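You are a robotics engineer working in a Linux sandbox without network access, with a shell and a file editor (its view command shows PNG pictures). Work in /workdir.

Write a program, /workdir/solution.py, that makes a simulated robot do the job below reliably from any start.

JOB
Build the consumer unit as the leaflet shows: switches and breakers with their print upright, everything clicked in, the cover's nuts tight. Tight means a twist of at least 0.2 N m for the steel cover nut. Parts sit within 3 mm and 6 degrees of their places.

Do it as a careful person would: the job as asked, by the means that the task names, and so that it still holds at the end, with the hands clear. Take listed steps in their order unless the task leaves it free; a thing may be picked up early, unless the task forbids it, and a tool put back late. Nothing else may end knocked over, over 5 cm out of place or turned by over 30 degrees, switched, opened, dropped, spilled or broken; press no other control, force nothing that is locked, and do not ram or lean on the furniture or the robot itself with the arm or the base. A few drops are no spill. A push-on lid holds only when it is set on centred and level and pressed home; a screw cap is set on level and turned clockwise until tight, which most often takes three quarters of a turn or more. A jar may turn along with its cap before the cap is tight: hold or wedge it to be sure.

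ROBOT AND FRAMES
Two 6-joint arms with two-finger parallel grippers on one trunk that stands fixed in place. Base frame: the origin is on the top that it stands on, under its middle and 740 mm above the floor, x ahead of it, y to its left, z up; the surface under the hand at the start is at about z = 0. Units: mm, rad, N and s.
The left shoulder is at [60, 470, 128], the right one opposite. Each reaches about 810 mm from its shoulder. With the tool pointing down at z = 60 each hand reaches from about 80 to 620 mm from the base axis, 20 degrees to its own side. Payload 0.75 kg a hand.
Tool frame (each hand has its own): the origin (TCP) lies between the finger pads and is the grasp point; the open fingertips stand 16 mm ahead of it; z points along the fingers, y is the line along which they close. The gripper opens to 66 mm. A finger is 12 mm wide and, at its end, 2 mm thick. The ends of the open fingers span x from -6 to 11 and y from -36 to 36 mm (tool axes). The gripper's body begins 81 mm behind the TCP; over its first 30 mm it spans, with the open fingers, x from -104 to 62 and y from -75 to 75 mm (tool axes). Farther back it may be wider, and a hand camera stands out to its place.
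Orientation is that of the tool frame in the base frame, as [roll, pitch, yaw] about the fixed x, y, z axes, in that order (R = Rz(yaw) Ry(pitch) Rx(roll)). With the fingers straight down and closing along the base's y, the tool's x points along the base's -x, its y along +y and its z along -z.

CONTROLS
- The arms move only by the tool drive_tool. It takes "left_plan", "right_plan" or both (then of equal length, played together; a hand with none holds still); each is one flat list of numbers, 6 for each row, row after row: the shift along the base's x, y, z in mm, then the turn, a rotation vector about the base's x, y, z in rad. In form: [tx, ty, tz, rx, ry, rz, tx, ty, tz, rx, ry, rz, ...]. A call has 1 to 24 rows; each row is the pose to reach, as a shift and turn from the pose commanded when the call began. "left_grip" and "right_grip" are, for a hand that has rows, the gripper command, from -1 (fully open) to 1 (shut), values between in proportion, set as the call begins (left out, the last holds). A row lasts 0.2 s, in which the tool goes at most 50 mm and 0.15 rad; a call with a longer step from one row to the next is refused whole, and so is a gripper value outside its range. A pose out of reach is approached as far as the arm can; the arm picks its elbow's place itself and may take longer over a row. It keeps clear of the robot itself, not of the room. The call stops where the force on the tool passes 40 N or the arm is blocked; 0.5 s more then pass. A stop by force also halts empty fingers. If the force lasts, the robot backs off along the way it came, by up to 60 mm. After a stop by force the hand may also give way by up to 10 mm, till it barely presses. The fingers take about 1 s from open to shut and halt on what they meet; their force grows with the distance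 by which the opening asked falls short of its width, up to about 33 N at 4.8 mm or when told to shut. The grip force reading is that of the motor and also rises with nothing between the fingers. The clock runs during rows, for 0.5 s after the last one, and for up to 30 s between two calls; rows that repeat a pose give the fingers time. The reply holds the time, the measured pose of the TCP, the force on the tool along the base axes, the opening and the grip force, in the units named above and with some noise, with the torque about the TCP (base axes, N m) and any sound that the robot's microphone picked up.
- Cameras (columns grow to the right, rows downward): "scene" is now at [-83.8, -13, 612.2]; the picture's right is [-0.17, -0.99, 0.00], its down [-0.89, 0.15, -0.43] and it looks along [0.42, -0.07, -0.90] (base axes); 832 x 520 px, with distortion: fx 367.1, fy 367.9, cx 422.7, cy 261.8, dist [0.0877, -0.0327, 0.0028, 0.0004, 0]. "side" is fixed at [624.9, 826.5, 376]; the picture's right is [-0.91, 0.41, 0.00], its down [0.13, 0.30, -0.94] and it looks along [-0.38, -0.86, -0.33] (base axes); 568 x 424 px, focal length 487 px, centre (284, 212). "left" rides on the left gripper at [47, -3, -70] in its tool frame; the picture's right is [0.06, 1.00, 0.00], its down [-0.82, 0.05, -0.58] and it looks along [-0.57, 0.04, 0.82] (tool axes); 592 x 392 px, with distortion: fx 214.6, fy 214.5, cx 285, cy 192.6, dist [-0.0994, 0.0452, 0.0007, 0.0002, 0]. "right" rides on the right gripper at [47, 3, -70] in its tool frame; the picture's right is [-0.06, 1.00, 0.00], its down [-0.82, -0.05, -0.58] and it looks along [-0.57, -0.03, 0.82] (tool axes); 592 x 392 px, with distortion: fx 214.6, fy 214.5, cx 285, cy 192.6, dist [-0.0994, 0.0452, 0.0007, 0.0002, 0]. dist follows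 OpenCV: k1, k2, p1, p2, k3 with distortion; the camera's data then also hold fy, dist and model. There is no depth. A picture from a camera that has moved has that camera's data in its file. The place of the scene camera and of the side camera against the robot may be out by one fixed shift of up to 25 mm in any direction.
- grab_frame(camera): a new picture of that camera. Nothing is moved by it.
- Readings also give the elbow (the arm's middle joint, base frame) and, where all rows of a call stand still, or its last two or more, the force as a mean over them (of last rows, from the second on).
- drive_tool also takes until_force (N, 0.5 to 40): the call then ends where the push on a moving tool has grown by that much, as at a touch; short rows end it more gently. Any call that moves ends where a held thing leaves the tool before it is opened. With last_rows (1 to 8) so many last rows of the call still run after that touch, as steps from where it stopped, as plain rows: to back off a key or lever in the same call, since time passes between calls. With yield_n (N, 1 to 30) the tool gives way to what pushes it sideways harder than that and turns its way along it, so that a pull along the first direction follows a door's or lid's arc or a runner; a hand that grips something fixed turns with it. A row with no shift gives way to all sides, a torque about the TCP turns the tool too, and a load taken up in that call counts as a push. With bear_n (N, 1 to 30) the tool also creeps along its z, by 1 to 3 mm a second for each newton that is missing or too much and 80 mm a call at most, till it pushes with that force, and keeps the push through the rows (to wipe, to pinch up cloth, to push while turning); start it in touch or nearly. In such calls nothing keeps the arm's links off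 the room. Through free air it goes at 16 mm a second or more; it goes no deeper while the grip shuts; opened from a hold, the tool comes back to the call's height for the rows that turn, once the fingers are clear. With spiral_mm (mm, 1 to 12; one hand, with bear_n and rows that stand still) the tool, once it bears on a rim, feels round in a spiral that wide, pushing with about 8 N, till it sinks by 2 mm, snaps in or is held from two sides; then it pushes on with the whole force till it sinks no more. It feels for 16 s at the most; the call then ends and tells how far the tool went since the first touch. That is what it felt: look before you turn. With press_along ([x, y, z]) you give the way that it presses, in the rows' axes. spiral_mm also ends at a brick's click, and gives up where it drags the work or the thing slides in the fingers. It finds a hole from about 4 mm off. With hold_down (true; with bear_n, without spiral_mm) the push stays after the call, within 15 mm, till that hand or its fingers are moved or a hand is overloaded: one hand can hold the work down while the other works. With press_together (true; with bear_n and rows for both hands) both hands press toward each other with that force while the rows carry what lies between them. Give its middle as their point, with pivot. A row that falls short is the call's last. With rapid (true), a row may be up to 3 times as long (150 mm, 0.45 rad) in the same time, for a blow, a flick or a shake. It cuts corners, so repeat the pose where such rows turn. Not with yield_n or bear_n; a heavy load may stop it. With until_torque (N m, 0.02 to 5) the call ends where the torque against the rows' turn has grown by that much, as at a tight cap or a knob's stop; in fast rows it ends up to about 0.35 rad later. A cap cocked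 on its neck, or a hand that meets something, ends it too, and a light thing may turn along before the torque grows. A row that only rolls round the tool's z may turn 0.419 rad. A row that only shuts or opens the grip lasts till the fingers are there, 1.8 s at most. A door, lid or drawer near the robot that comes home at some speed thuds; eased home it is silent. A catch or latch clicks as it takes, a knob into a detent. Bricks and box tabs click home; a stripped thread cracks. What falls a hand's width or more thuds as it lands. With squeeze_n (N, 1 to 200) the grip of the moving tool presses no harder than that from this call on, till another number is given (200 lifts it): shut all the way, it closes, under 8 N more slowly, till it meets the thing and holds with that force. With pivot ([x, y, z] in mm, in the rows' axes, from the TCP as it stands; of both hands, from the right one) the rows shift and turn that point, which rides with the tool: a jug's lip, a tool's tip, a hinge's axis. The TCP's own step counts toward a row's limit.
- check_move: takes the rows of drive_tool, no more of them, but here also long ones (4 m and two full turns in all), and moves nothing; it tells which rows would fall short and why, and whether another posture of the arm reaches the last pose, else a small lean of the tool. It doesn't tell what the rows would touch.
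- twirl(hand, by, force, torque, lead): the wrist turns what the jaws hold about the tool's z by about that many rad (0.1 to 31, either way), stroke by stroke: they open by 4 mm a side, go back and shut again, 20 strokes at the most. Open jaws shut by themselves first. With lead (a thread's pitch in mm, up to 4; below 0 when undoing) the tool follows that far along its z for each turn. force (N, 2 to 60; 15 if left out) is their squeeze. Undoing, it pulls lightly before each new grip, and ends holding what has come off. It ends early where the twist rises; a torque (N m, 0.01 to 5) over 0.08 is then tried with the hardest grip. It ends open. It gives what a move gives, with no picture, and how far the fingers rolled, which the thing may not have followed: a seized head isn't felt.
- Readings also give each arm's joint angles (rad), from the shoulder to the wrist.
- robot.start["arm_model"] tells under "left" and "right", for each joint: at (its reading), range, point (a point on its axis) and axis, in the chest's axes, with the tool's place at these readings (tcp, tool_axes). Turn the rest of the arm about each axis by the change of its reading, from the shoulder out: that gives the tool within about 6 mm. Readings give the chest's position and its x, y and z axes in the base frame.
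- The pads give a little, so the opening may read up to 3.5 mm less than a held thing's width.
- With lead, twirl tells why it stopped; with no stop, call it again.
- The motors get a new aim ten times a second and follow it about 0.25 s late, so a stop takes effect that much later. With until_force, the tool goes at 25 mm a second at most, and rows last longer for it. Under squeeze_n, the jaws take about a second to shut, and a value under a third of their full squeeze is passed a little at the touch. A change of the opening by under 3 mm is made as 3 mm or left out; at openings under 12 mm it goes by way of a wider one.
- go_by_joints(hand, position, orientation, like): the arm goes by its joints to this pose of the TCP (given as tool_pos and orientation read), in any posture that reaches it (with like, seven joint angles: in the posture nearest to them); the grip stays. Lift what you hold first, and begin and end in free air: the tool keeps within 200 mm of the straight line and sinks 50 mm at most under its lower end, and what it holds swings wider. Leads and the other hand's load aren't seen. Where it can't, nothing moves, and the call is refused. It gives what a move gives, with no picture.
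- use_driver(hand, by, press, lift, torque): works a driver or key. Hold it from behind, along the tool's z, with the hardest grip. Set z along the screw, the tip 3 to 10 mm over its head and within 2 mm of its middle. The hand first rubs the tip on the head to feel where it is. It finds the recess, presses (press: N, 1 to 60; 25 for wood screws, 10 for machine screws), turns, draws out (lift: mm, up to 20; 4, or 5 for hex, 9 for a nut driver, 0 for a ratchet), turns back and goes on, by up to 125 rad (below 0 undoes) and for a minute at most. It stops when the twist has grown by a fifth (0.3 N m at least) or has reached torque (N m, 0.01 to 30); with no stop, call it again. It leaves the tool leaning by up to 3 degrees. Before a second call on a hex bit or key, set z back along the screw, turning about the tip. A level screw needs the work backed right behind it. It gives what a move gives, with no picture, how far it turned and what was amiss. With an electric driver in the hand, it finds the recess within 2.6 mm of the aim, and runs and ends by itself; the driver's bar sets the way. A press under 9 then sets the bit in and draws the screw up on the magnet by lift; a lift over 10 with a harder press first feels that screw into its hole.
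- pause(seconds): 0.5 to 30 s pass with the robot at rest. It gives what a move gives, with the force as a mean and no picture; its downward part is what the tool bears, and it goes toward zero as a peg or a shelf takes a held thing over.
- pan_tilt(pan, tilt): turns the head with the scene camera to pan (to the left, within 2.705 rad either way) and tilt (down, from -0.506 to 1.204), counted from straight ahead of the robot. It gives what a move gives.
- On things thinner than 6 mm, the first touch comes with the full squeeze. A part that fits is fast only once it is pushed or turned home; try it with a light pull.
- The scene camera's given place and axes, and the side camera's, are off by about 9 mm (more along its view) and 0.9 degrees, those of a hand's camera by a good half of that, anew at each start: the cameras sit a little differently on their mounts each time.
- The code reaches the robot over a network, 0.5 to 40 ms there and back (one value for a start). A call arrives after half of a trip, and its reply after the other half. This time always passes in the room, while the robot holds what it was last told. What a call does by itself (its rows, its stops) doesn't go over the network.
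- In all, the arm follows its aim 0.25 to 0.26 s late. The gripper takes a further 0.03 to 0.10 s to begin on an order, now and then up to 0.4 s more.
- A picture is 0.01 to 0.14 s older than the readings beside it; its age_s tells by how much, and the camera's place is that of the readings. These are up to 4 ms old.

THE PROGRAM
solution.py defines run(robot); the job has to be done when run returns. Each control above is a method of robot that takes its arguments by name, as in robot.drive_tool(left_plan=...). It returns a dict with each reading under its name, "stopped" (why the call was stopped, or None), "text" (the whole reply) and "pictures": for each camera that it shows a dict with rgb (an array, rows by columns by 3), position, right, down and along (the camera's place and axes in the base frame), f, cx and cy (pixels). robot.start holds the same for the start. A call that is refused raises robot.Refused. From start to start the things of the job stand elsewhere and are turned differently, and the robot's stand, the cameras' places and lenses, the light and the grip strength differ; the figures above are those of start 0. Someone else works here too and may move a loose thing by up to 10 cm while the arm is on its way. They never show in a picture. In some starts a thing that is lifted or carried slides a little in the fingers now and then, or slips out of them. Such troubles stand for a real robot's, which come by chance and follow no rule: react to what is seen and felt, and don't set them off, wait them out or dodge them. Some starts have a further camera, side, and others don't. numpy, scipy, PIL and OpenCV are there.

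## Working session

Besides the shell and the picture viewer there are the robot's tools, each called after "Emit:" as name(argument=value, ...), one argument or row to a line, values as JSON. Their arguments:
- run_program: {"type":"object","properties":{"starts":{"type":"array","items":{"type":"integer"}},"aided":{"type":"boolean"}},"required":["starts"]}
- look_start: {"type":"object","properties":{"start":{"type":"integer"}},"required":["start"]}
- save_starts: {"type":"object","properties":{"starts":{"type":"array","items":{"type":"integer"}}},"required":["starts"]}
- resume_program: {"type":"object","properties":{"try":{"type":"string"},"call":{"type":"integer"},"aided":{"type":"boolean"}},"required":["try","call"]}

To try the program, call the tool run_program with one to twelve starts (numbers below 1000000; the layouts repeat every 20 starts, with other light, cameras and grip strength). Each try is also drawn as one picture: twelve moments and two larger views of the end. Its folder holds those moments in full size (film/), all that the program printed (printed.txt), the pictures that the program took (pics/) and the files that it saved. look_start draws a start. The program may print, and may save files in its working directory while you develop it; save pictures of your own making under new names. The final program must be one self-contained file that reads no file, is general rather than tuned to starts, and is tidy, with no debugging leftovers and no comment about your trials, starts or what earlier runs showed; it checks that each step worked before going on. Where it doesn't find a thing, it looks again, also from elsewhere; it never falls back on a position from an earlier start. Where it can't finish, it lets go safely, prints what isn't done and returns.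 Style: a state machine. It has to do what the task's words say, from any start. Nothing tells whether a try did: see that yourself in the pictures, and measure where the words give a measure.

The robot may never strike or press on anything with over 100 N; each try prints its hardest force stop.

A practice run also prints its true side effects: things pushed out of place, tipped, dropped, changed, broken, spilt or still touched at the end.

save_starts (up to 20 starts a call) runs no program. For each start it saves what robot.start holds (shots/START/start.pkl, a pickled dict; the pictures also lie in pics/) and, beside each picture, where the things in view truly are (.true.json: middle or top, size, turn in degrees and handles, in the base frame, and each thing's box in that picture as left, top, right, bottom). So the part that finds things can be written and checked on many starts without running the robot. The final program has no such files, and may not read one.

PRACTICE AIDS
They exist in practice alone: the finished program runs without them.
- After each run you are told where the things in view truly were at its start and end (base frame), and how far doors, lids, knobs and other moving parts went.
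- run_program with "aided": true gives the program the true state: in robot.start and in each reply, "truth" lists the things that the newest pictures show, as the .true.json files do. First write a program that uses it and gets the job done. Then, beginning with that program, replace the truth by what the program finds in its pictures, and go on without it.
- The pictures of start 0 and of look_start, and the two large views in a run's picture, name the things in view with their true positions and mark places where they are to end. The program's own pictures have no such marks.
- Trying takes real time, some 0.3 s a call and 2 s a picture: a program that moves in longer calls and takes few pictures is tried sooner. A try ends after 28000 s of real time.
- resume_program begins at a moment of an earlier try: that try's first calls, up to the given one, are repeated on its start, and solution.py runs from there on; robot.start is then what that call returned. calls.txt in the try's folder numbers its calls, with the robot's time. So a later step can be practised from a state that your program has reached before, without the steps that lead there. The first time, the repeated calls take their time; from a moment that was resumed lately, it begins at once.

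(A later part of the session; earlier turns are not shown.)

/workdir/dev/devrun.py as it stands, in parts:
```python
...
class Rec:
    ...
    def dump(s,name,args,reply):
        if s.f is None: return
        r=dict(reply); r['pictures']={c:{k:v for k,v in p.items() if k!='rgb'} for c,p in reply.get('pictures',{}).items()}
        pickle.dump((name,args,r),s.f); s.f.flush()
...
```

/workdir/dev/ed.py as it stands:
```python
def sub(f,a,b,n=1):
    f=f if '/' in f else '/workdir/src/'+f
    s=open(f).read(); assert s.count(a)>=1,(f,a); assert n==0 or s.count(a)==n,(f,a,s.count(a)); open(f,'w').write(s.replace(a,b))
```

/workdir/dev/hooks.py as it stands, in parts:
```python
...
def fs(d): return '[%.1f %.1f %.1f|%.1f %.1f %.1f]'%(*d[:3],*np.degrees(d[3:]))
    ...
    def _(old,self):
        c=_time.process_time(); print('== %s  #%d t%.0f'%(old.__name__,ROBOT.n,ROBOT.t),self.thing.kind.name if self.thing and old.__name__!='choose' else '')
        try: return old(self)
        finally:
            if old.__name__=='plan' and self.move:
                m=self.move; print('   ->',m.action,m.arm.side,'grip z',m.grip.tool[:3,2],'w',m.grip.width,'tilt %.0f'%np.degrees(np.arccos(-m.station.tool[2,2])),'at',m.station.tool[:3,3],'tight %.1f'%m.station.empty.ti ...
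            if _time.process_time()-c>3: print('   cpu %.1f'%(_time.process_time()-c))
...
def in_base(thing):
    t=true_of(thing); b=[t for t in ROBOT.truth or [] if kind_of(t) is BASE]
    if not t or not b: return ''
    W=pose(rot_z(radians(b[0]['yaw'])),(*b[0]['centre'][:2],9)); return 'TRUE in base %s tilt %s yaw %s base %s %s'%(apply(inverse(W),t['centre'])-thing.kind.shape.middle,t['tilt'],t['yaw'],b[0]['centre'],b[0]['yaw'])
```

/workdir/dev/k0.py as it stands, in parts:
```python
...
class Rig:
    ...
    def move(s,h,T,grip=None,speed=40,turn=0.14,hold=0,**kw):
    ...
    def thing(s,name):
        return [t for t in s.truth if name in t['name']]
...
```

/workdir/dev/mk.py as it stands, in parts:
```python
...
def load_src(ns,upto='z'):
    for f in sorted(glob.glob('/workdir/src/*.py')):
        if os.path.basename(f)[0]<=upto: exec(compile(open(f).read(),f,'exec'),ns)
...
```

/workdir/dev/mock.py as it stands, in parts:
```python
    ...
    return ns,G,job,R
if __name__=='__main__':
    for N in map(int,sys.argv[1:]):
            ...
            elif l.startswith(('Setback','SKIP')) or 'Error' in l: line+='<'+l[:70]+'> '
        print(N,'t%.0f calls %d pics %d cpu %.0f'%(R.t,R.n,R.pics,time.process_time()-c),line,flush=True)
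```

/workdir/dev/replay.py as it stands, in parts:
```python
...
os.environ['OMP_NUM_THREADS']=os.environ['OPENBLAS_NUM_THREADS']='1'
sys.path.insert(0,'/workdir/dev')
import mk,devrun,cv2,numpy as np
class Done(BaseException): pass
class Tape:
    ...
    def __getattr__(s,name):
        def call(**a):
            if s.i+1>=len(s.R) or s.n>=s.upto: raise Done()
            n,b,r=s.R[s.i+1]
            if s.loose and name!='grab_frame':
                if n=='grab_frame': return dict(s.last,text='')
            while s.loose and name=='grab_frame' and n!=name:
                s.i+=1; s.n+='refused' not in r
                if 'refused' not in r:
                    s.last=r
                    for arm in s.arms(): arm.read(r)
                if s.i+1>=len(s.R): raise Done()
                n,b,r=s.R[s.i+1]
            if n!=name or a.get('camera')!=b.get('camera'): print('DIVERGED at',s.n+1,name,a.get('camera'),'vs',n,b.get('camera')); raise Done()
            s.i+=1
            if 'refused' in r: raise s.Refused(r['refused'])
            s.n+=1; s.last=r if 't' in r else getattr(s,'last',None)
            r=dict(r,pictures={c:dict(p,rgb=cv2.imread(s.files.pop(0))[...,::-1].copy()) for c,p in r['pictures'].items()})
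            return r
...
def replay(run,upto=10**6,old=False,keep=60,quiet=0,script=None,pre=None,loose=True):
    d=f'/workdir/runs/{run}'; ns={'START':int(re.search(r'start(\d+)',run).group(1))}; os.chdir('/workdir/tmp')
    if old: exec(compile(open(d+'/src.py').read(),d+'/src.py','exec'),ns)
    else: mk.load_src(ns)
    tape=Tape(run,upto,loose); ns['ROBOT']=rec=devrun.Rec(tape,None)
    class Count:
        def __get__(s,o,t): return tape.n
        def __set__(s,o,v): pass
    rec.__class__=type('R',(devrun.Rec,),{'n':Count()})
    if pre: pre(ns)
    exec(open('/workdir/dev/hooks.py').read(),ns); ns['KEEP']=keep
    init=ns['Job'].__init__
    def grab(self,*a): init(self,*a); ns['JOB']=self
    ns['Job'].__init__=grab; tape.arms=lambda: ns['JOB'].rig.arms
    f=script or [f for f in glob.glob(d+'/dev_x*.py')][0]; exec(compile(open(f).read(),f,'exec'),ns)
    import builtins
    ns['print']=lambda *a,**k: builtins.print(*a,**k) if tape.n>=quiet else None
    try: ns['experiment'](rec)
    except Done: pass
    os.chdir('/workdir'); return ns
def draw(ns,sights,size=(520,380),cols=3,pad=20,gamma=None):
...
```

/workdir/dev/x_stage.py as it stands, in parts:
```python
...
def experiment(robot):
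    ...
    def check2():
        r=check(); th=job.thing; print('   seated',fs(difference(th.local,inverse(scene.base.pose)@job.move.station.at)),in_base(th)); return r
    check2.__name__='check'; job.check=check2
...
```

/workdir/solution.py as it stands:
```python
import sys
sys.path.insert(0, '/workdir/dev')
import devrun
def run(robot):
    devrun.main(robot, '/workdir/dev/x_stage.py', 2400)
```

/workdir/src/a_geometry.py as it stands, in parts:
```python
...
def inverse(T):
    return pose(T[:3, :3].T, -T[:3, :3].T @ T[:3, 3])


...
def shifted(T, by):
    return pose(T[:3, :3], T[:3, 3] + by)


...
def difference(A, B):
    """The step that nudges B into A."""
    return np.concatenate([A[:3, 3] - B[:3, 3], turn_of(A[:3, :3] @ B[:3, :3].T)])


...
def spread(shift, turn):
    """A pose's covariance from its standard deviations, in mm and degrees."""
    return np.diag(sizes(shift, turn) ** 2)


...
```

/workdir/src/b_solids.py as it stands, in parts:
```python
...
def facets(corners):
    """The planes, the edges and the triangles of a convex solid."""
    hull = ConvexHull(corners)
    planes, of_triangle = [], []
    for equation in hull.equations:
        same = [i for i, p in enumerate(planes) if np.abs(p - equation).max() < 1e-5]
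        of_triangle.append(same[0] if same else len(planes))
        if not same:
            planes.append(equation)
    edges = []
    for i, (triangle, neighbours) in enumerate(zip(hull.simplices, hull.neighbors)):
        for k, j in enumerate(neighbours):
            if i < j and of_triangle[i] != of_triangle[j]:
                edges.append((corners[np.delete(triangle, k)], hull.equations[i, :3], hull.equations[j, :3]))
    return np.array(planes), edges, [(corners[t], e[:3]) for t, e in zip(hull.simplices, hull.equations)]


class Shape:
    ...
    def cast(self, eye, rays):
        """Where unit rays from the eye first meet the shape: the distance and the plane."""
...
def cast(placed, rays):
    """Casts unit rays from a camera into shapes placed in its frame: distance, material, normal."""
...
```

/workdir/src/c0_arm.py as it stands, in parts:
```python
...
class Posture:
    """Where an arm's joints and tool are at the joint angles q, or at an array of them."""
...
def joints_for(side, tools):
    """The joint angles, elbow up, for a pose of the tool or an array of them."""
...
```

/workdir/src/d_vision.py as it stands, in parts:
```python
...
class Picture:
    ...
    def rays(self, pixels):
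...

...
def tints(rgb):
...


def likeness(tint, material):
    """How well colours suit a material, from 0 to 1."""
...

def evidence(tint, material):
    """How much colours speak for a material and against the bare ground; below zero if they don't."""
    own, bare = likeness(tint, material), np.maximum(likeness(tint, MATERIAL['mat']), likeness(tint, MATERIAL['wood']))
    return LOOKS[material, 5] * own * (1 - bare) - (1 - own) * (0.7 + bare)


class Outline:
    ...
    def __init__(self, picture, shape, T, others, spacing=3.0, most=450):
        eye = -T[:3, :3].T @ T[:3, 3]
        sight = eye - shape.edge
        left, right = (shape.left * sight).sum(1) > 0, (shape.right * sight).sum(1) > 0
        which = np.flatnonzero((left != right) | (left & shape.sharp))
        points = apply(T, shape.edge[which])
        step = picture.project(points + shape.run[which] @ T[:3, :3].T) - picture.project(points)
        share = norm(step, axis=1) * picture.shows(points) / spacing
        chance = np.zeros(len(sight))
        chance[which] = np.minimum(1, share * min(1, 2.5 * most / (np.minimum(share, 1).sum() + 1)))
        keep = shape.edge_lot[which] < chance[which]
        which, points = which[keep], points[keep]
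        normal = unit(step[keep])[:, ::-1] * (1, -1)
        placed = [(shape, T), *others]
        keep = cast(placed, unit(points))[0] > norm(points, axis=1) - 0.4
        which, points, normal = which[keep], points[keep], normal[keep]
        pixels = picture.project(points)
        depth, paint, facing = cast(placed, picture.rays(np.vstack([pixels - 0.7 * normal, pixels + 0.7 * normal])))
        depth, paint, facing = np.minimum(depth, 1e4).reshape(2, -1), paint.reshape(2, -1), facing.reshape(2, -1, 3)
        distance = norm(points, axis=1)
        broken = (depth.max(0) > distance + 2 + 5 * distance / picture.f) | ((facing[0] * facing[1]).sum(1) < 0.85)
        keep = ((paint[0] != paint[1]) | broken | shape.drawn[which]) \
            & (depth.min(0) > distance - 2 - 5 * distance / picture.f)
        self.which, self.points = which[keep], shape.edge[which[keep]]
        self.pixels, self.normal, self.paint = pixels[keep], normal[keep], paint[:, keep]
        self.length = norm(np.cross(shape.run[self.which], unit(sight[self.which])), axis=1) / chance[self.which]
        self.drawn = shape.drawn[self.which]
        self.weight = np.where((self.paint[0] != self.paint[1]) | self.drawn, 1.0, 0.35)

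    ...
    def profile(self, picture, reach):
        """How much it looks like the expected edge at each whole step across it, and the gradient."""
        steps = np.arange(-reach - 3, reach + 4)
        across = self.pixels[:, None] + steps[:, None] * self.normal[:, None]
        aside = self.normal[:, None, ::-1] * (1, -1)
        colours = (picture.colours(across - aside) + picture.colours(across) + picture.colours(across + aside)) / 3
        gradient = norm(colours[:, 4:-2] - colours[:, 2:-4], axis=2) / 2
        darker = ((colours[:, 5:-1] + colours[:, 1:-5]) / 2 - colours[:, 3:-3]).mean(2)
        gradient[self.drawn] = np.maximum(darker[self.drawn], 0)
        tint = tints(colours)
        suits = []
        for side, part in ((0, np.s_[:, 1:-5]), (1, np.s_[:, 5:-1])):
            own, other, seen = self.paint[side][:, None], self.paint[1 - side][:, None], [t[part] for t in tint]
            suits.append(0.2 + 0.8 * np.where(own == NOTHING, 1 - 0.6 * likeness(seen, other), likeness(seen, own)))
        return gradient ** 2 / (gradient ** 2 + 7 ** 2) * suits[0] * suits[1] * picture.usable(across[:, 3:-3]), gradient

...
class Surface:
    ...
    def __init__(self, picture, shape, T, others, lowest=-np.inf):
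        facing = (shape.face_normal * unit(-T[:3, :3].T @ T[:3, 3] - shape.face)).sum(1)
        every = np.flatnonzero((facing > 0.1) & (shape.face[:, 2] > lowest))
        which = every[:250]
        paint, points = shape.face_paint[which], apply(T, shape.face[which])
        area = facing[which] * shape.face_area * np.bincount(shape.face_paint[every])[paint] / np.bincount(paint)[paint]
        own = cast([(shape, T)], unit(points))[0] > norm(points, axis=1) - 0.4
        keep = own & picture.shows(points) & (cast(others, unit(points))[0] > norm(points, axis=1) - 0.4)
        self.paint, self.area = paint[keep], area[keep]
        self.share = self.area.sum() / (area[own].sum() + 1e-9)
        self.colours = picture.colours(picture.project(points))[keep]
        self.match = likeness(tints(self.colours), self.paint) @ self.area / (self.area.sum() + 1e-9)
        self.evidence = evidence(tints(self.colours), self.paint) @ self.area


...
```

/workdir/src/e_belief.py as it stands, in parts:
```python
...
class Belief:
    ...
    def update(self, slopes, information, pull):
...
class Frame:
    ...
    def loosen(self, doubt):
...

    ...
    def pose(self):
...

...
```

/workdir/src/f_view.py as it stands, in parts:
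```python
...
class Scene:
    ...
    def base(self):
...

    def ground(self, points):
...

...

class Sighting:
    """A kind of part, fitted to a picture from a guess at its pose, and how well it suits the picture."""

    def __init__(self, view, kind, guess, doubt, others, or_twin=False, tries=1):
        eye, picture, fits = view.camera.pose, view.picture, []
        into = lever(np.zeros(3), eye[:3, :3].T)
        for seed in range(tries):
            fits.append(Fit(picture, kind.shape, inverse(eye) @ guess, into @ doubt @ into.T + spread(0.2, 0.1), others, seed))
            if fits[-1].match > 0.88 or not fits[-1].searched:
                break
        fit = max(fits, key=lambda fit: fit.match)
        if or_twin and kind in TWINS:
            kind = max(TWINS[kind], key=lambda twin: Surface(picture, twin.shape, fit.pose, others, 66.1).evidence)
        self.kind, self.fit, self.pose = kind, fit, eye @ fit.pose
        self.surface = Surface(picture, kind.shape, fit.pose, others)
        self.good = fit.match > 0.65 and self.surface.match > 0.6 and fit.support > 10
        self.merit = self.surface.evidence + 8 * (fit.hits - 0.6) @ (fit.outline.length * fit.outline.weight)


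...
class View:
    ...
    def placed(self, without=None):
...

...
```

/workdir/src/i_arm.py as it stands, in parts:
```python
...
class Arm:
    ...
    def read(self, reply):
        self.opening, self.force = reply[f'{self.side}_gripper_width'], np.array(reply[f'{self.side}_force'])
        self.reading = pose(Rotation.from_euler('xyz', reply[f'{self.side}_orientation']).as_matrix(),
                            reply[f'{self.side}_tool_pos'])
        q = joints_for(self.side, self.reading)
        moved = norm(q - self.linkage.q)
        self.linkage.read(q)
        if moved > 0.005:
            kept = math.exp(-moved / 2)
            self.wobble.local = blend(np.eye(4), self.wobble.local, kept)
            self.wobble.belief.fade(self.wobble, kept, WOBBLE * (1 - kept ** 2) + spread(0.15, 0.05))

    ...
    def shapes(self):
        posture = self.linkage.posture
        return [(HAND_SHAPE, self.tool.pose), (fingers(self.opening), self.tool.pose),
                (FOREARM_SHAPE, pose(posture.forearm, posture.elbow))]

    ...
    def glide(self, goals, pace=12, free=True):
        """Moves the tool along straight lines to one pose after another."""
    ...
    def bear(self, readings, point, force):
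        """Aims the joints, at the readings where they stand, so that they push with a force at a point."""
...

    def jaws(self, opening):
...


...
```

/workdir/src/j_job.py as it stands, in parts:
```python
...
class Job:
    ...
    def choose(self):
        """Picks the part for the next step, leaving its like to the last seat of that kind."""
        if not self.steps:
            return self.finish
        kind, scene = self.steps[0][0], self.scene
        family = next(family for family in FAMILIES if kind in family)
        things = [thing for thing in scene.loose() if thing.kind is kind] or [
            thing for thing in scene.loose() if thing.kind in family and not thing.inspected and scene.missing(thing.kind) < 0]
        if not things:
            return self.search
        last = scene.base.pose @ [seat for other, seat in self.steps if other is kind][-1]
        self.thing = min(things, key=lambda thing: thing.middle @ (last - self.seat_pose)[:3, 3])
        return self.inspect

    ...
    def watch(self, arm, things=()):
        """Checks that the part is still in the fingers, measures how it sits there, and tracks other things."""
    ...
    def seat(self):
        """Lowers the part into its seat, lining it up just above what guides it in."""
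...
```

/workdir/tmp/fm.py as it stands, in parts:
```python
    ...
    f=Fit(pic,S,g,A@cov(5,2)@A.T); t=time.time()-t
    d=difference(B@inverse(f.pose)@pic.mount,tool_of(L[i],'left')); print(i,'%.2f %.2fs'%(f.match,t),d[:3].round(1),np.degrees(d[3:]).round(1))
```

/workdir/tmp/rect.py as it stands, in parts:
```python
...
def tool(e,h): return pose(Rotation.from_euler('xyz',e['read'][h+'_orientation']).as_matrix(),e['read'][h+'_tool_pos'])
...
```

View /workdir/tmp/a.png

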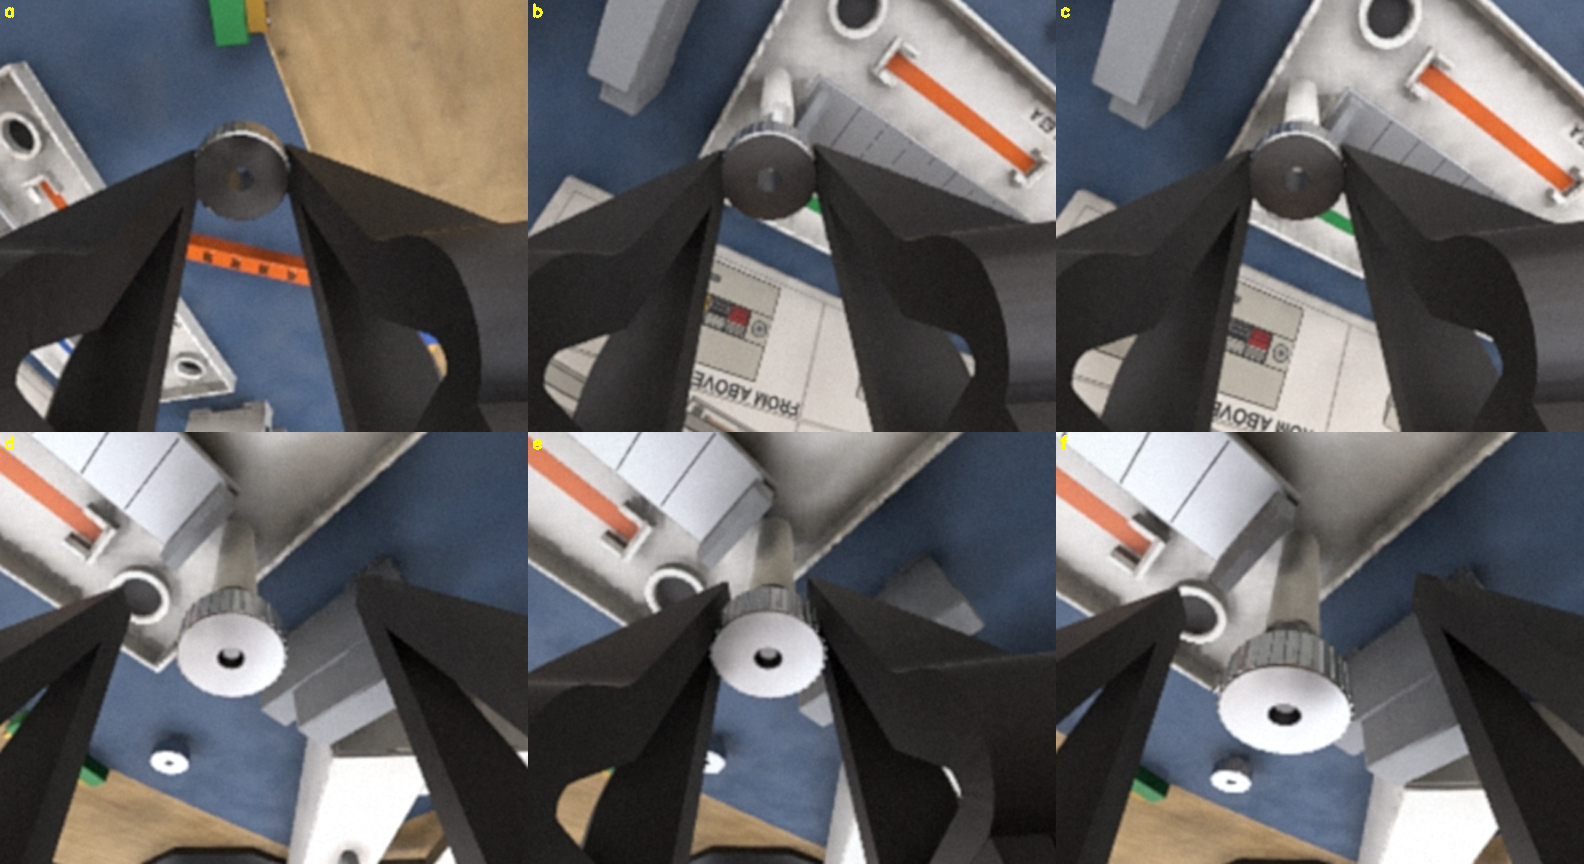

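View /workdir/tmp/b.png

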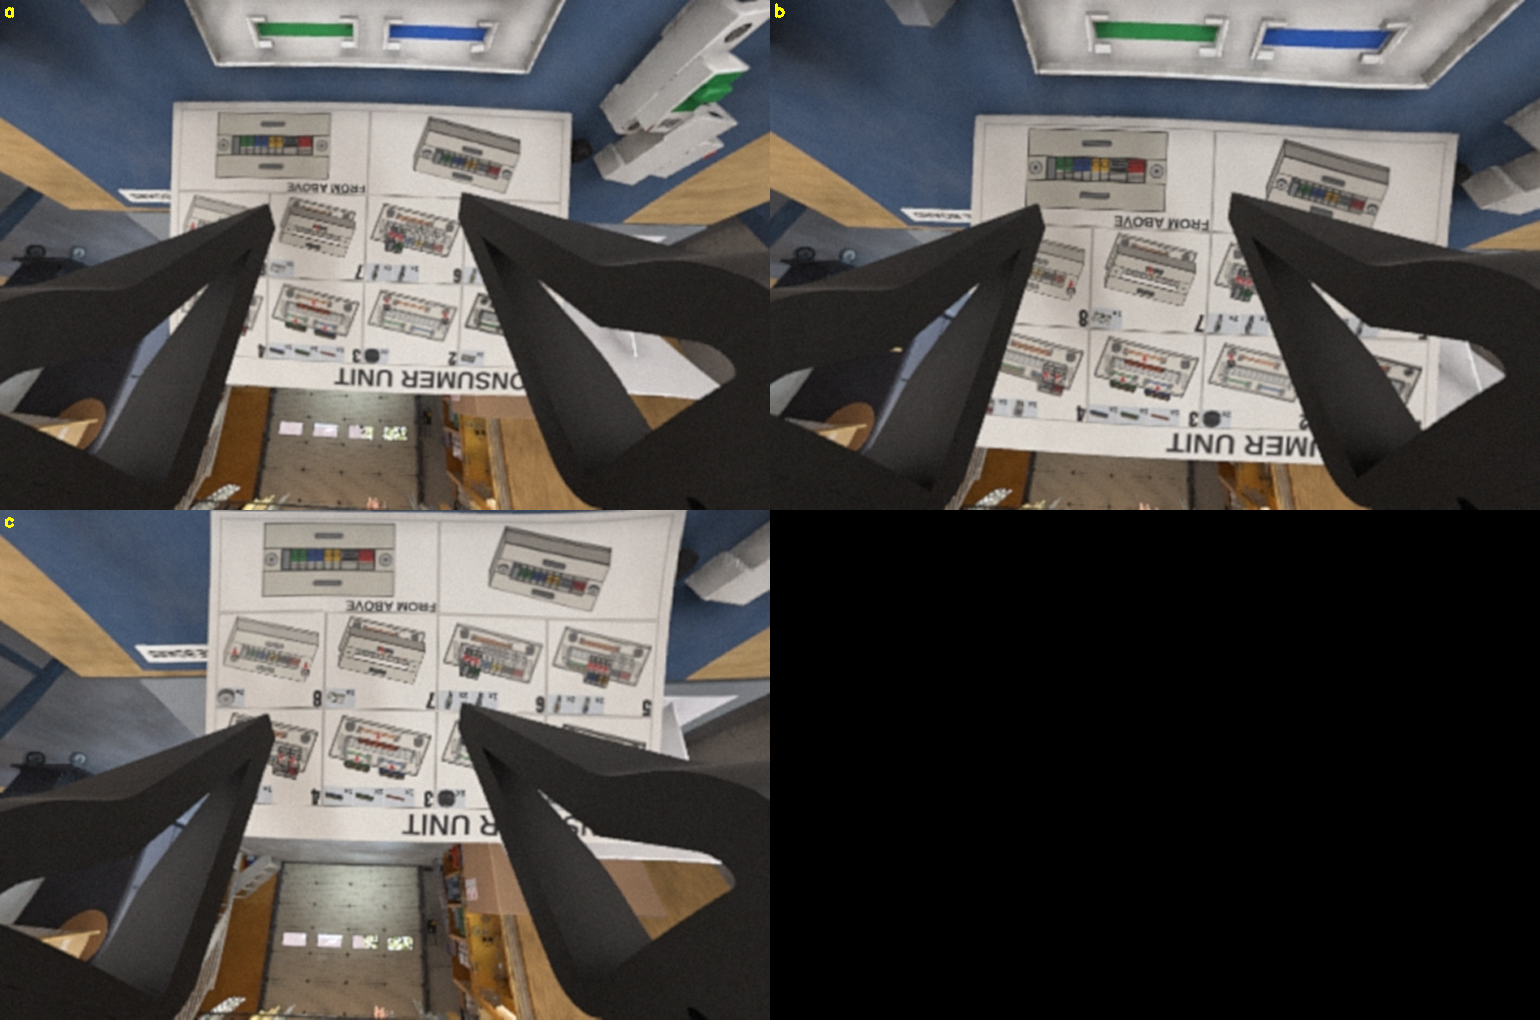

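```bash
cd /workdir; cat > tmp/v1.py <<'E'
import sys; sys.path.insert(0,'/workdir/dev')
from replay import *
import io,contextlib
S=[]
for run,upto,pick in (('013_start3',94,(57,67,70,85,93)),('013_start17',90,(31,41,71,89)),('013_start8',54,(40,51,53))):
    with contextlib.redirect_stdout(io.StringIO()): ns=replay(run,upto,keep=200,old=True)
    for n in pick:
        S+=[s for s in ns['SIGHTS'] if s.n==n and s.kind in ns['BARS'][1:]][:1]
pickle.dump([(s.kind.name,s.picture.rgb.astype(np.uint8),s.picture.f,s.picture.centre,s.picture.valid,s.fit.pose) for s in S],open('tmp/bars.pkl','wb'))
draw(ns,S,(390,330),4,pad=10,gamma=.8)
E
timeout 500 python3 tmp/v1.py
```

```text
(no output)
```

View /workdir/tmp/a.png

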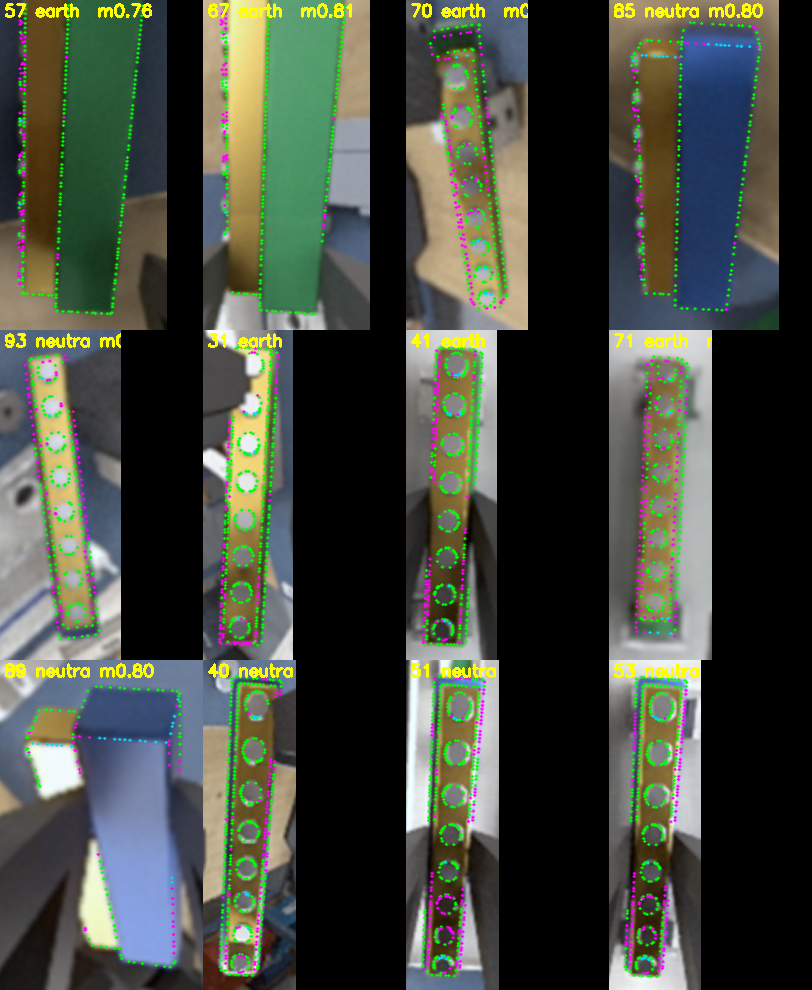

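```bash
cd /workdir; cat > dev/cases.py <<'E'
"""dump: python3 dev/cases.py dump RUN.. -> tmp/cases_RUN.pkl ; eval: python3 dev/cases.py eval [glob]"""
import sys; sys.path.insert(0,'/workdir/dev')
from replay import *
import io,contextlib,collections,time
def dump(run):
    C=[]
    def pre(ns):
        old=ns['View'].sight; kinds={k.shape:k.name for f in ns['FAMILIES'] for k in f}; kinds[ns['HAND_SHAPE']]='hand'; kinds[ns['FOREARM_SHAPE']]='forearm'
        def key(sh): return kinds.get(sh) or 2*(sh.solids[0][0][0,1]-0.1)
        def sight(self,thing,*a,**k):
            s=old(self,thing,*a,**k); shot=dict(self.shot); shot['rgb']=None; shot['file']=ns['ROBOT']._r.lastfile
            C.append(dict(run=run,n=ns['ROBOT'].n,shot=shot,gains=self.camera.gains.copy(),valid=np.packbits(self.picture.valid),eye=self.camera.pose,kind=thing.kind.name,guess=thing.pose,
              doubt=self.doubt(thing,thing.pose[:3,3]),others=[(key(sh),T) for sh,T in self.placed(thing)],pose=s.pose,m=s.fit.match,c=s.surface.match,support=s.fit.support,held=bool(thing.parent) and thing.parent is self.camera.parent)); return s
        ns['View'].sight=sight
    with contextlib.redirect_stdout(io.StringIO()): replay(run,keep=1,old=True,pre=pre,loose=False)
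    pickle.dump(C,open(f'/workdir/tmp/cases_{run}.pkl','wb')); print(run,len(C))
def load(pat='*'):
    ns={}; mk.load_src(ns); kinds={k.name:k for f in ns['FAMILIES'] for k in f}
    def shape(k): return ns['fingers'](k) if not isinstance(k,str) else {'hand':ns['HAND_SHAPE'],'forearm':ns['FOREARM_SHAPE']}.get(k) or kinds[k].shape
    class V: pass
    def view(c,cache={}):
        if cache.get('f')!=c['shot']['file']:
            v=V(); v.picture=p=ns['Picture'](dict(c['shot'],rgb=cv2.imread(c['shot']['file'])[...,::-1].copy()),c['gains']); p.valid=np.unpackbits(c['valid'])[:p.valid.size].reshape(p.valid.shape).astype(bool); cache.update(f=c['shot']['file'],v=v)
        v=cache['v']; v.camera=V(); v.camera.pose=c['eye']; return v
    def sight(c,guess=None,doubt=None,kind=None):
        v=view(c); s=ns['Sighting'](v,kind or kinds[c['kind']],c['guess'] if guess is None else guess,c['doubt'] if doubt is None else doubt,[(shape(k),T) for k,T in c['others']],False,3); s.picture=v.picture; s.n='%s#%d'%(c['run'][9:],c['n']); return s
    return ns,[c for f in sorted(glob.glob(f'/workdir/tmp/cases_{pat}.pkl')) for c in pickle.load(open(f,'rb'))],sight
if __name__=='__main__':
    if sys.argv[1]=='dump':
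        for run in sys.argv[2:]: dump(run)
    else:
        ns,C,sight=load(*sys.argv[2:]); rng=np.random.default_rng(0); P=collections.defaultdict(list); N=collections.defaultdict(list); t=time.process_time(); low=[]
        for i,c in enumerate(C):
            if c['m']<0.55 or c['support']<20 or (c['kind']=='base' and i%3): continue
            g=c['kind'].split()[-1]; s=sight(c); d=ns['difference'](s.pose,c['pose']); P[g].append((s.fit.match,s.surface.match,np.linalg.norm(d[:3]),s.good))
            if s.fit.match<.74 or s.surface.match<.66: low.append('%s %s %.2f/%.2f'%(s.n,g,s.fit.match,s.surface.match))
            if i%2==0:
                a=rng.uniform(0,6.3); r=rng.uniform(8,30); s=sight(c,ns['shifted'](c['guess'],r*(c['eye'][:3,0]*np.cos(a)+c['eye'][:3,1]*np.sin(a))))
                if np.linalg.norm((s.pose-c['pose'])[:3,3])>4 and s.fit.support>10: N[g].append((s.fit.match,s.surface.match,s.good))
        f=lambda v,q: ' '.join('%.2f'%x for x in np.quantile(v,q))
        for g in P:
            p=np.array(P[g],float); n=np.array(N[g] or [(0,0,0)],float)
            print('%-8s %3d m %s c %s moved %s good %.2f | false %3d m %s c %s good %.2f'%(g,len(p),f(p[:,0],[0,.1,.5]),f(p[:,1],[0,.1,.5]),f(p[:,2],[.5,.9]),p[:,3].mean(),len(n),f(n[:,0],[.5,.9,1]),f(n[:,1],[.5,.9]),n[:,2].mean()))
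        print(low,'cpu %.0f'%(time.process_time()-t))
E
python3 - <<'E'
import sys; sys.path.insert(0,'/workdir/dev')
from ed import sub
sub('/workdir/dev/replay.py',"            r=dict(r,pictures=","            s.lastfile=s.files[0] if s.files else None\n            r=dict(r,pictures=")
E
(for s in 0 3 6 1; do timeout 200 python3 dev/cases.py dump 013_start$s; done) > tmp/d1.txt 2>&1 &
(for s in 17 12 19 8; do timeout 200 python3 dev/cases.py dump 013_start$s; done) > tmp/d2.txt 2>&1; wait; tail -n 5 tmp/d1.txt tmp/d2.txt; timeout 300 python3 dev/cases.py eval
```

```text
==> tmp/d1.txt <==
013_start0 28
013_start3 34
013_start6 67
013_start1 22

==> tmp/d2.txt <==
013_start17 67
013_start12 25
013_start19 7
013_start8 71
base      21 m 0.71 0.86 0.92 c 0.59 0.85 0.90 moved 0.00 0.00 good 0.95 | false   8 m 0.28 0.57 0.57 c 0.71 0.86 good 0.00
grommet   20 m 0.66 0.71 0.84 c 0.80 0.92 0.94 moved 0.00 0.00 good 1.00 | false   3 m 0.21 0.22 0.22 c 0.59 0.69 good 0.00
switch    42 m 0.74 0.81 0.89 c 0.53 0.81 0.89 moved 0.00 0.00 good 0.98 | false  16 m 0.25 0.35 0.59 c 0.54 0.67 good 0.00
breaker   59 m 0.74 0.81 0.90 c 0.44 0.76 0.84 moved 0.00 0.00 good 0.98 | false  27 m 0.37 0.61 0.83 c 0.56 0.79 good 0.07
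nut       14 m 0.66 0.75 0.88 c 0.73 0.77 0.93 moved 0.00 0.00 good 1.00 | false   4 m 0.23 0.31 0.33 c 0.70 0.76 good 0.00
cover     12 m 0.83 0.87 0.95 c 0.98 0.98 1.00 moved 0.00 0.00 good 1.00 | false   7 m 0.30 0.64 0.71 c 0.93 1.00 good 0.14
module    13 m 0.60 0.83 0.91 c 0.84 0.88 0.93 moved 0.00 0.00 good 0.92 | false   6 m 0.28 0.46 0.57 c 0.71 0.88 good 0.00
bar       61 m 0.64 0.72 0.80 c 0.45 0.67 0.81 moved 0.00 0.00 good 0.93 | false  24 m 0.25 0.50 0.71 c 0.32 0.77 good 0.04
busbar    20 m 0.82 0.84 0.94 c 0.66 0.76 0.87 moved 0.00 0.00 good 1.00 | false   8 m 0.28 0.66 0.72 c 0.53 0.82 good 0.12
['0#12 grommet 0.71/0.94', '0#45 bar 0.80/0.59', '0#48 nut 0.66/0.77', '12#11 grommet 0.68/0.96', '12#11 bar 0.64/0.51', '12#16 grommet 0.66/0.95', '12#38 busbar 0.95/0.66', '17#18 bar 0.74/0.89', '17#71 bar 0.67/0.69', '17#89 bar 0.80/0.45', '17#89 bar 0.81/0.45', '17#131 module 0.60/0.89', '17#140 breaker 0.79/0.44', '17#145 grommet 0.74/0.96', '17#147 grommet 0.74/0.95', '3#70 bar 0.71/0.71', '3#93 bar 0.69/0.64', '6#27 switch 0.87/0.62', '6#32 switch 0.87/0.53', '6#140 switch 0.74/0.87', '8#34 bar 0.75/0.65', '8#51 bar 0.69/0.67', '8#51 bar 0.70/0.68', '8#53 bar 0.72/0.68', '8#53 bar 0.72/0.68', '8#53 base 0.71/0.59'] cpu 46
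```

```bash
cd /workdir; cat > tmp/v2.py <<'E'
import sys; sys.path.insert(0,'/workdir/dev')
from cases import *
ns,C,sight=load(); S=[]
for w in sys.argv[1:]:
    a,n,k=w.replace('#',':').split(':')
    S+=[sight(c) for c in C if c['run'].endswith('start'+a) and c['n']==int(n) and k in c['kind']][:1]
    print(w,'%.2f %.2f'%(S[-1].fit.match,S[-1].surface.match))
draw(ns,S,(390,300),4,pad=14,gamma=.8)
E
timeout 300 python3 tmp/v2.py 0#12:grom 12#11:grom 12#16:grom 17#145:grom 17#131:module 17#140:blue 6#32:main 6#140:trip 8#53:base 0#48:nut 0#45:earth 17#118:module
```

```text
0#12:grom 0.71 0.94
12#11:grom 0.68 0.96
12#16:grom 0.66 0.95
17#145:grom 0.74 0.96
17#131:module 0.60 0.89
17#140:blue 0.79 0.44
6#32:main 0.87 0.53
6#140:trip 0.74 0.87
8#53:base 0.71 0.59
0#48:nut 0.66 0.77
0#45:earth 0.80 0.59
17#118:module 0.36 0.37
```

View /workdir/tmp/a.png

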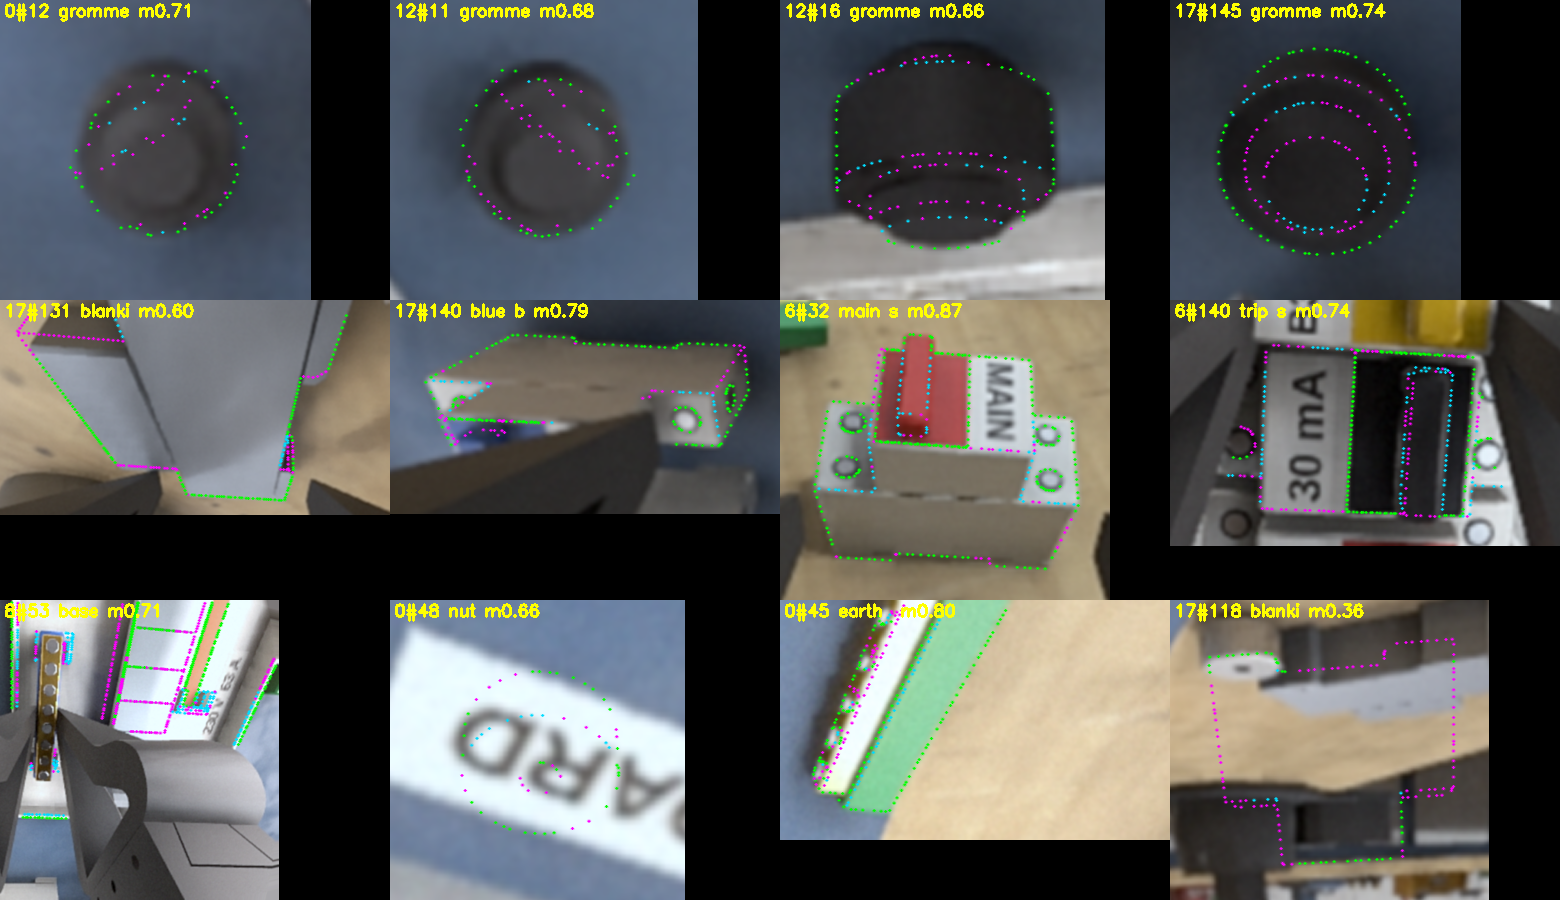

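```bash
cd /workdir; cat > /tmp/e.py <<'E'
import sys; sys.path.insert(0,'/workdir/dev')
from ed import sub
sub('d_vision.py','''def evidence(tint, material):''','''def allowance(tint, material):
    """Like likeness, but it allows for glare and shade, which fade a colour, and for light thrown back by the ground."""
    red, blue, bright = tint
    want_red, want_blue, stray, dimmest, brightest, _ = np.moveaxis(LOOKS[material], -1, 0)
    faintest = np.clip(np.minimum((245 - bright) / 90, bright / 80), 0, 1)
    strength = np.clip((red * want_red + blue * want_blue) / (want_red ** 2 + want_blue ** 2 + 1e-6), faintest, 1)
    off = ((red - strength * want_red) ** 2 + (blue - strength * want_blue) ** 2) / (2.2 * stray + 0.1) ** 2
    off = off + (np.maximum(np.maximum(0.5 * dimmest - bright, bright - 1.4 * brightest), 0) / 20) ** 2
    return np.maximum(likeness(tint, material), 0.65 / (1 + off ** 2))


def evidence(tint, material):''')
sub('d_vision.py',"1 - 0.6 * likeness(seen, other), likeness(seen, own))","1 - 0.6 * likeness(seen, other), allowance(seen, own))")
sub('d_vision.py',"self.match = likeness(tints(self.colours)","self.match = allowance(tints(self.colours)")
E
python3 /tmp/e.py; timeout 300 python3 dev/cases.py eval > tmp/e1.txt &
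cat > /tmp/e.py <<'E'
import sys; sys.path.insert(0,'/workdir/dev')
from ed import sub
sub('d_vision.py','''        depth, paint, facing = cast(placed, picture.rays(np.vstack([pixels - 0.7 * normal, pixels + 0.7 * normal])))
        depth, paint, facing = np.minimum(depth, 1e4).reshape(2, -1), paint.reshape(2, -1), facing.reshape(2, -1, 3)
''','''        depth, paint, facing = cast(placed, picture.rays(np.vstack([pixels + a * normal for a in (-0.7, 0.7, -2.3, 2.3)])))
        depth, facing = np.minimum(depth, 1e4).reshape(4, -1)[:2], facing.reshape(4, -1, 3)
        paint, farther = paint.reshape(2, 2, -1)
''')
sub('d_vision.py','''self.pixels, self.normal, self.paint = pixels[keep], normal[keep], paint[:, keep]''','''self.pixels, self.normal, self.paint = pixels[keep], normal[keep], farther[:, keep]''')
sub('d_vision.py','''        self.weight = np.where((self.paint[0] != self.paint[1]) | self.drawn, 1.0, 0.35)''','''        self.weight = (np.where((paint[0] != paint[1]) | shape.drawn[which], 1.0, 0.3)
                       * np.where((paint == farther).all(0), 1.0, 0.35))[keep]''')
E
sleep 3; python3 /tmp/e.py; timeout 300 python3 dev/cases.py eval > tmp/e2.txt; wait; cat tmp/e1.txt tmp/e2.txt
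```

```text
base      21 m 0.85 0.90 0.93 c 0.75 0.88 0.92 moved 0.02 0.08 good 1.00 | false   8 m 0.31 0.62 0.65 c 0.76 0.89 good 0.12
grommet   20 m 0.68 0.72 0.85 c 0.85 0.92 0.95 moved 0.02 0.11 good 1.00 | false   7 m 0.24 0.27 0.29 c 0.63 0.73 good 0.00
switch    42 m 0.59 0.86 0.94 c 0.68 0.88 0.92 moved 0.03 0.14 good 0.98 | false  16 m 0.28 0.41 0.62 c 0.61 0.73 good 0.00
breaker   59 m 0.75 0.88 0.94 c 0.64 0.81 0.87 moved 0.08 1.33 good 1.00 | false  27 m 0.44 0.74 0.88 c 0.66 0.81 good 0.19
nut       14 m 0.69 0.81 0.89 c 0.78 0.80 0.94 moved 0.09 2.20 good 1.00 | false   3 m 0.24 0.28 0.28 c 0.74 0.77 good 0.00
cover     12 m 0.83 0.88 0.95 c 0.98 0.98 1.00 moved 0.01 0.02 good 1.00 | false   7 m 0.31 0.64 0.71 c 0.95 1.00 good 0.14
module    13 m 0.64 0.91 0.94 c 0.84 0.90 0.94 moved 0.02 0.14 good 0.92 | false   6 m 0.29 0.49 0.63 c 0.78 0.89 good 0.00
bar       61 m 0.73 0.79 0.85 c 0.61 0.71 0.82 moved 0.06 0.23 good 1.00 | false  25 m 0.34 0.58 0.74 c 0.42 0.78 good 0.04
busbar    20 m 0.84 0.88 0.96 c 0.69 0.80 0.88 moved 0.02 0.06 good 1.00 | false   8 m 0.30 0.71 0.74 c 0.59 0.85 good 0.25
['0#12 grommet 0.72/0.95', '0#48 nut 0.69/0.79', '12#11 grommet 0.68/0.96', '12#11 bar 0.74/0.66', '12#16 grommet 0.68/0.96', '17#89 bar 0.88/0.61', '17#89 bar 0.89/0.61', '17#131 module 0.64/0.91', '17#140 breaker 0.88/0.64', '17#145 grommet 0.74/0.97', '3#93 bar 0.73/0.66', '6#147 switch 0.59/0.91'] cpu 44
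base      21 m 0.86 0.90 0.94 c 0.75 0.88 0.92 moved 0.05 0.15 good 1.00 | false   8 m 0.31 0.63 0.67 c 0.76 0.89 good 0.12
grommet   20 m 0.66 0.75 0.87 c 0.85 0.92 0.95 moved 0.05 0.40 good 1.00 | false   6 m 0.24 0.32 0.39 c 0.63 0.75 good 0.00
switch    42 m 0.83 0.88 0.95 c 0.68 0.88 0.93 moved 0.08 0.29 good 1.00 | false  16 m 0.28 0.39 0.63 c 0.62 0.70 good 0.00
breaker   59 m 0.85 0.89 0.96 c 0.64 0.81 0.87 moved 0.14 1.67 good 1.00 | false  27 m 0.44 0.76 0.88 c 0.65 0.80 good 0.15
nut       14 m 0.69 0.81 0.90 c 0.78 0.80 0.94 moved 0.30 2.34 good 1.00 | false   4 m 0.26 0.35 0.38 c 0.74 0.80 good 0.00
cover     12 m 0.84 0.86 0.96 c 0.98 0.98 1.00 moved 0.01 0.06 good 1.00 | false   7 m 0.31 0.59 0.71 c 0.95 1.00 good 0.14
module    13 m 0.65 0.91 0.95 c 0.84 0.90 0.94 moved 0.02 0.11 good 0.92 | false   6 m 0.29 0.50 0.64 c 0.78 0.89 good 0.00
bar       61 m 0.76 0.83 0.89 c 0.61 0.70 0.82 moved 0.16 0.60 good 1.00 | false  23 m 0.34 0.56 0.81 c 0.44 0.78 good 0.04
busbar    20 m 0.85 0.88 0.96 c 0.69 0.80 0.88 moved 0.05 0.20 good 1.00 | false   8 m 0.32 0.71 0.75 c 0.59 0.85 good 0.25
['0#48 nut 0.69/0.79', '12#11 grommet 0.73/0.96', '12#11 bar 0.76/0.66', '12#16 grommet 0.66/0.96', '17#89 bar 0.90/0.61', '17#89 bar 0.91/0.61', '17#131 module 0.65/0.91', '17#140 breaker 0.91/0.64'] cpu 43
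```

```bash
cd /workdir; df -h . | tail -1; cat > dev/ckpt.py <<'E'
"""python3 dev/ckpt.py RUN CALL [STATE]: replays RUN with its own src to the state that begins at CALL -> tmp/ckpt_<start>.pkl ; load(ns,robot) restores it"""
import sys,pickle; sys.path.insert(0,'/workdir/dev')
def names(ns):
    d={('cls',k):v for k,v in ns.items() if isinstance(v,type) and getattr(v,'__module__','') in ('builtins','__main__',None,'') and k[0].isupper() and k not in ('Rotation','ConvexHull')}
    d.update({('cls',k):ns[k] for k in ('Grip','Move') if k in ns})
    d.update({('kind',k.name):k for f in ns['FAMILIES']+((ns['BENCH'],),) for k in f}); return d
def dump(ns,job,state,path):
    ids={id(v):k for k,v in names(ns).items()}; ids[id(job.rig.robot)]=('robot',)
    for k in [k for k,v in vars(job).items() if callable(v)]: delattr(job,k)
    class P(pickle.Pickler):
        def persistent_id(s,o): return ids.get(id(o))
    with open(path,'wb') as f: P(f).dump((job,state))
def load(ns,robot,path=None):
    d=names(ns); d[('robot',)]=robot
    class U(pickle.Unpickler):
        def persistent_load(s,k): return d[tuple(k)]
    return U(open(path or '/workdir/tmp/ckpt_%d.pkl'%ns['START'],'rb')).load()
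if __name__=='__main__':
    from replay import *
    run,n=sys.argv[1],int(sys.argv[2]); want=sys.argv[3:]
    def pre(ns):
        def on_state(job,name):
            if ns['ROBOT'].n==n and (not want or name in want):
                dump(ns,job,name,'/workdir/tmp/ckpt_%d.pkl'%ns['START']); print('saved',name,n); raise Done()
        ns['ON_STATE']=on_state
    replay(run,n+1,keep=1,old=True,pre=pre,loose=False,quiet=10**6)
E
python3 - <<'E'
import sys; sys.path.insert(0,'/workdir/dev')
from ed import sub
sub('/workdir/dev/hooks.py',"        c=_time.process_time(); print('== %s","        if 'ON_STATE' in globals(): ON_STATE(self,old.__name__)\n        c=_time.process_time(); print('== %s")
sub('/workdir/dev/replay.py',"exec(open('/workdir/dev/hooks.py').read(),ns)","exec(open('/workdir/dev/hooks.py').read(),ns)")
E
timeout 200 python3 dev/ckpt.py 013_start1 51 seat; timeout 200 python3 dev/ckpt.py 013_start3 42 release
cat > dev/x_probe.py <<'E'
import ckpt
def experiment(robot):
    job,state=ckpt.load(globals(),robot); scene,rig=job.scene,job.rig; arm,thing,base=job.move.arm,job.thing,job.scene.base
    def rel():
        base.loosen(spread(1,0.5)); job.watch(arm,[base]); print('   rel',fs(difference(inverse(base.pose)@thing.pose,job.steps[0][1])),in_base(thing),arm.force)
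    if START==3:
        rel()
        for h in (4,4,6,8):
            arm.glide([shifted(arm.tool.pose,h*UP)],4,False); rel()
        return
    job.tighten=lambda: None; job.seat(); rel()
    q0=arm.linkage.q.copy(); arm.bear(q0,thing.middle,-4*UP); rel()
    def roll(to,**k):
        q=joints_for(arm.side,arm.commanded); n=math.ceil(abs(to-q[5])/0.4); rows=[]
        for part in np.array_split(np.linspace(q[5],to,n+1)[1:],math.ceil(n/7)):
            Ts=[Posture(arm.side,[*q[:5],r]).tool for r in part]
            r=rig.call('drive_tool',**{arm.side+'_plan':np.ravel([difference(T,arm.commanded) for T in Ts]).tolist()},**k); arm.commanded=arm.reading if r['stopped'] else Ts[-1]
            print('     roll %.2f lag %.3f'%(arm.linkage.q[5],part[-1]-arm.linkage.q[5]),'tq',r[arm.side+'_ft_torque'],'pos',arm.tool.pose[:3,3],'w',arm.opening,'t',r['t'])
            if r['stopped']: return True
    for i in range(9):
        stop=roll(2.8,until_torque=0.25); rel()
        if stop: break
        arm.bear(arm.linkage.q,thing.middle,0*UP); arm.jaws(40); roll(-2.8); arm.jaws(0); thing.put(inverse(arm.tool.pose)@pose(None,(*arm.tool.pose[:2,3],arm.tool.pose[2,3]-21)),spread(2,2),arm.tool); arm.bear(arm.linkage.q,thing.middle,-4*UP); rel()
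E
sed -i 's/x_stage/x_probe/' solution.py
```

```text
/dev/vda        252G  2.4G   79G   3% /
saved seat 51
saved release 42
```

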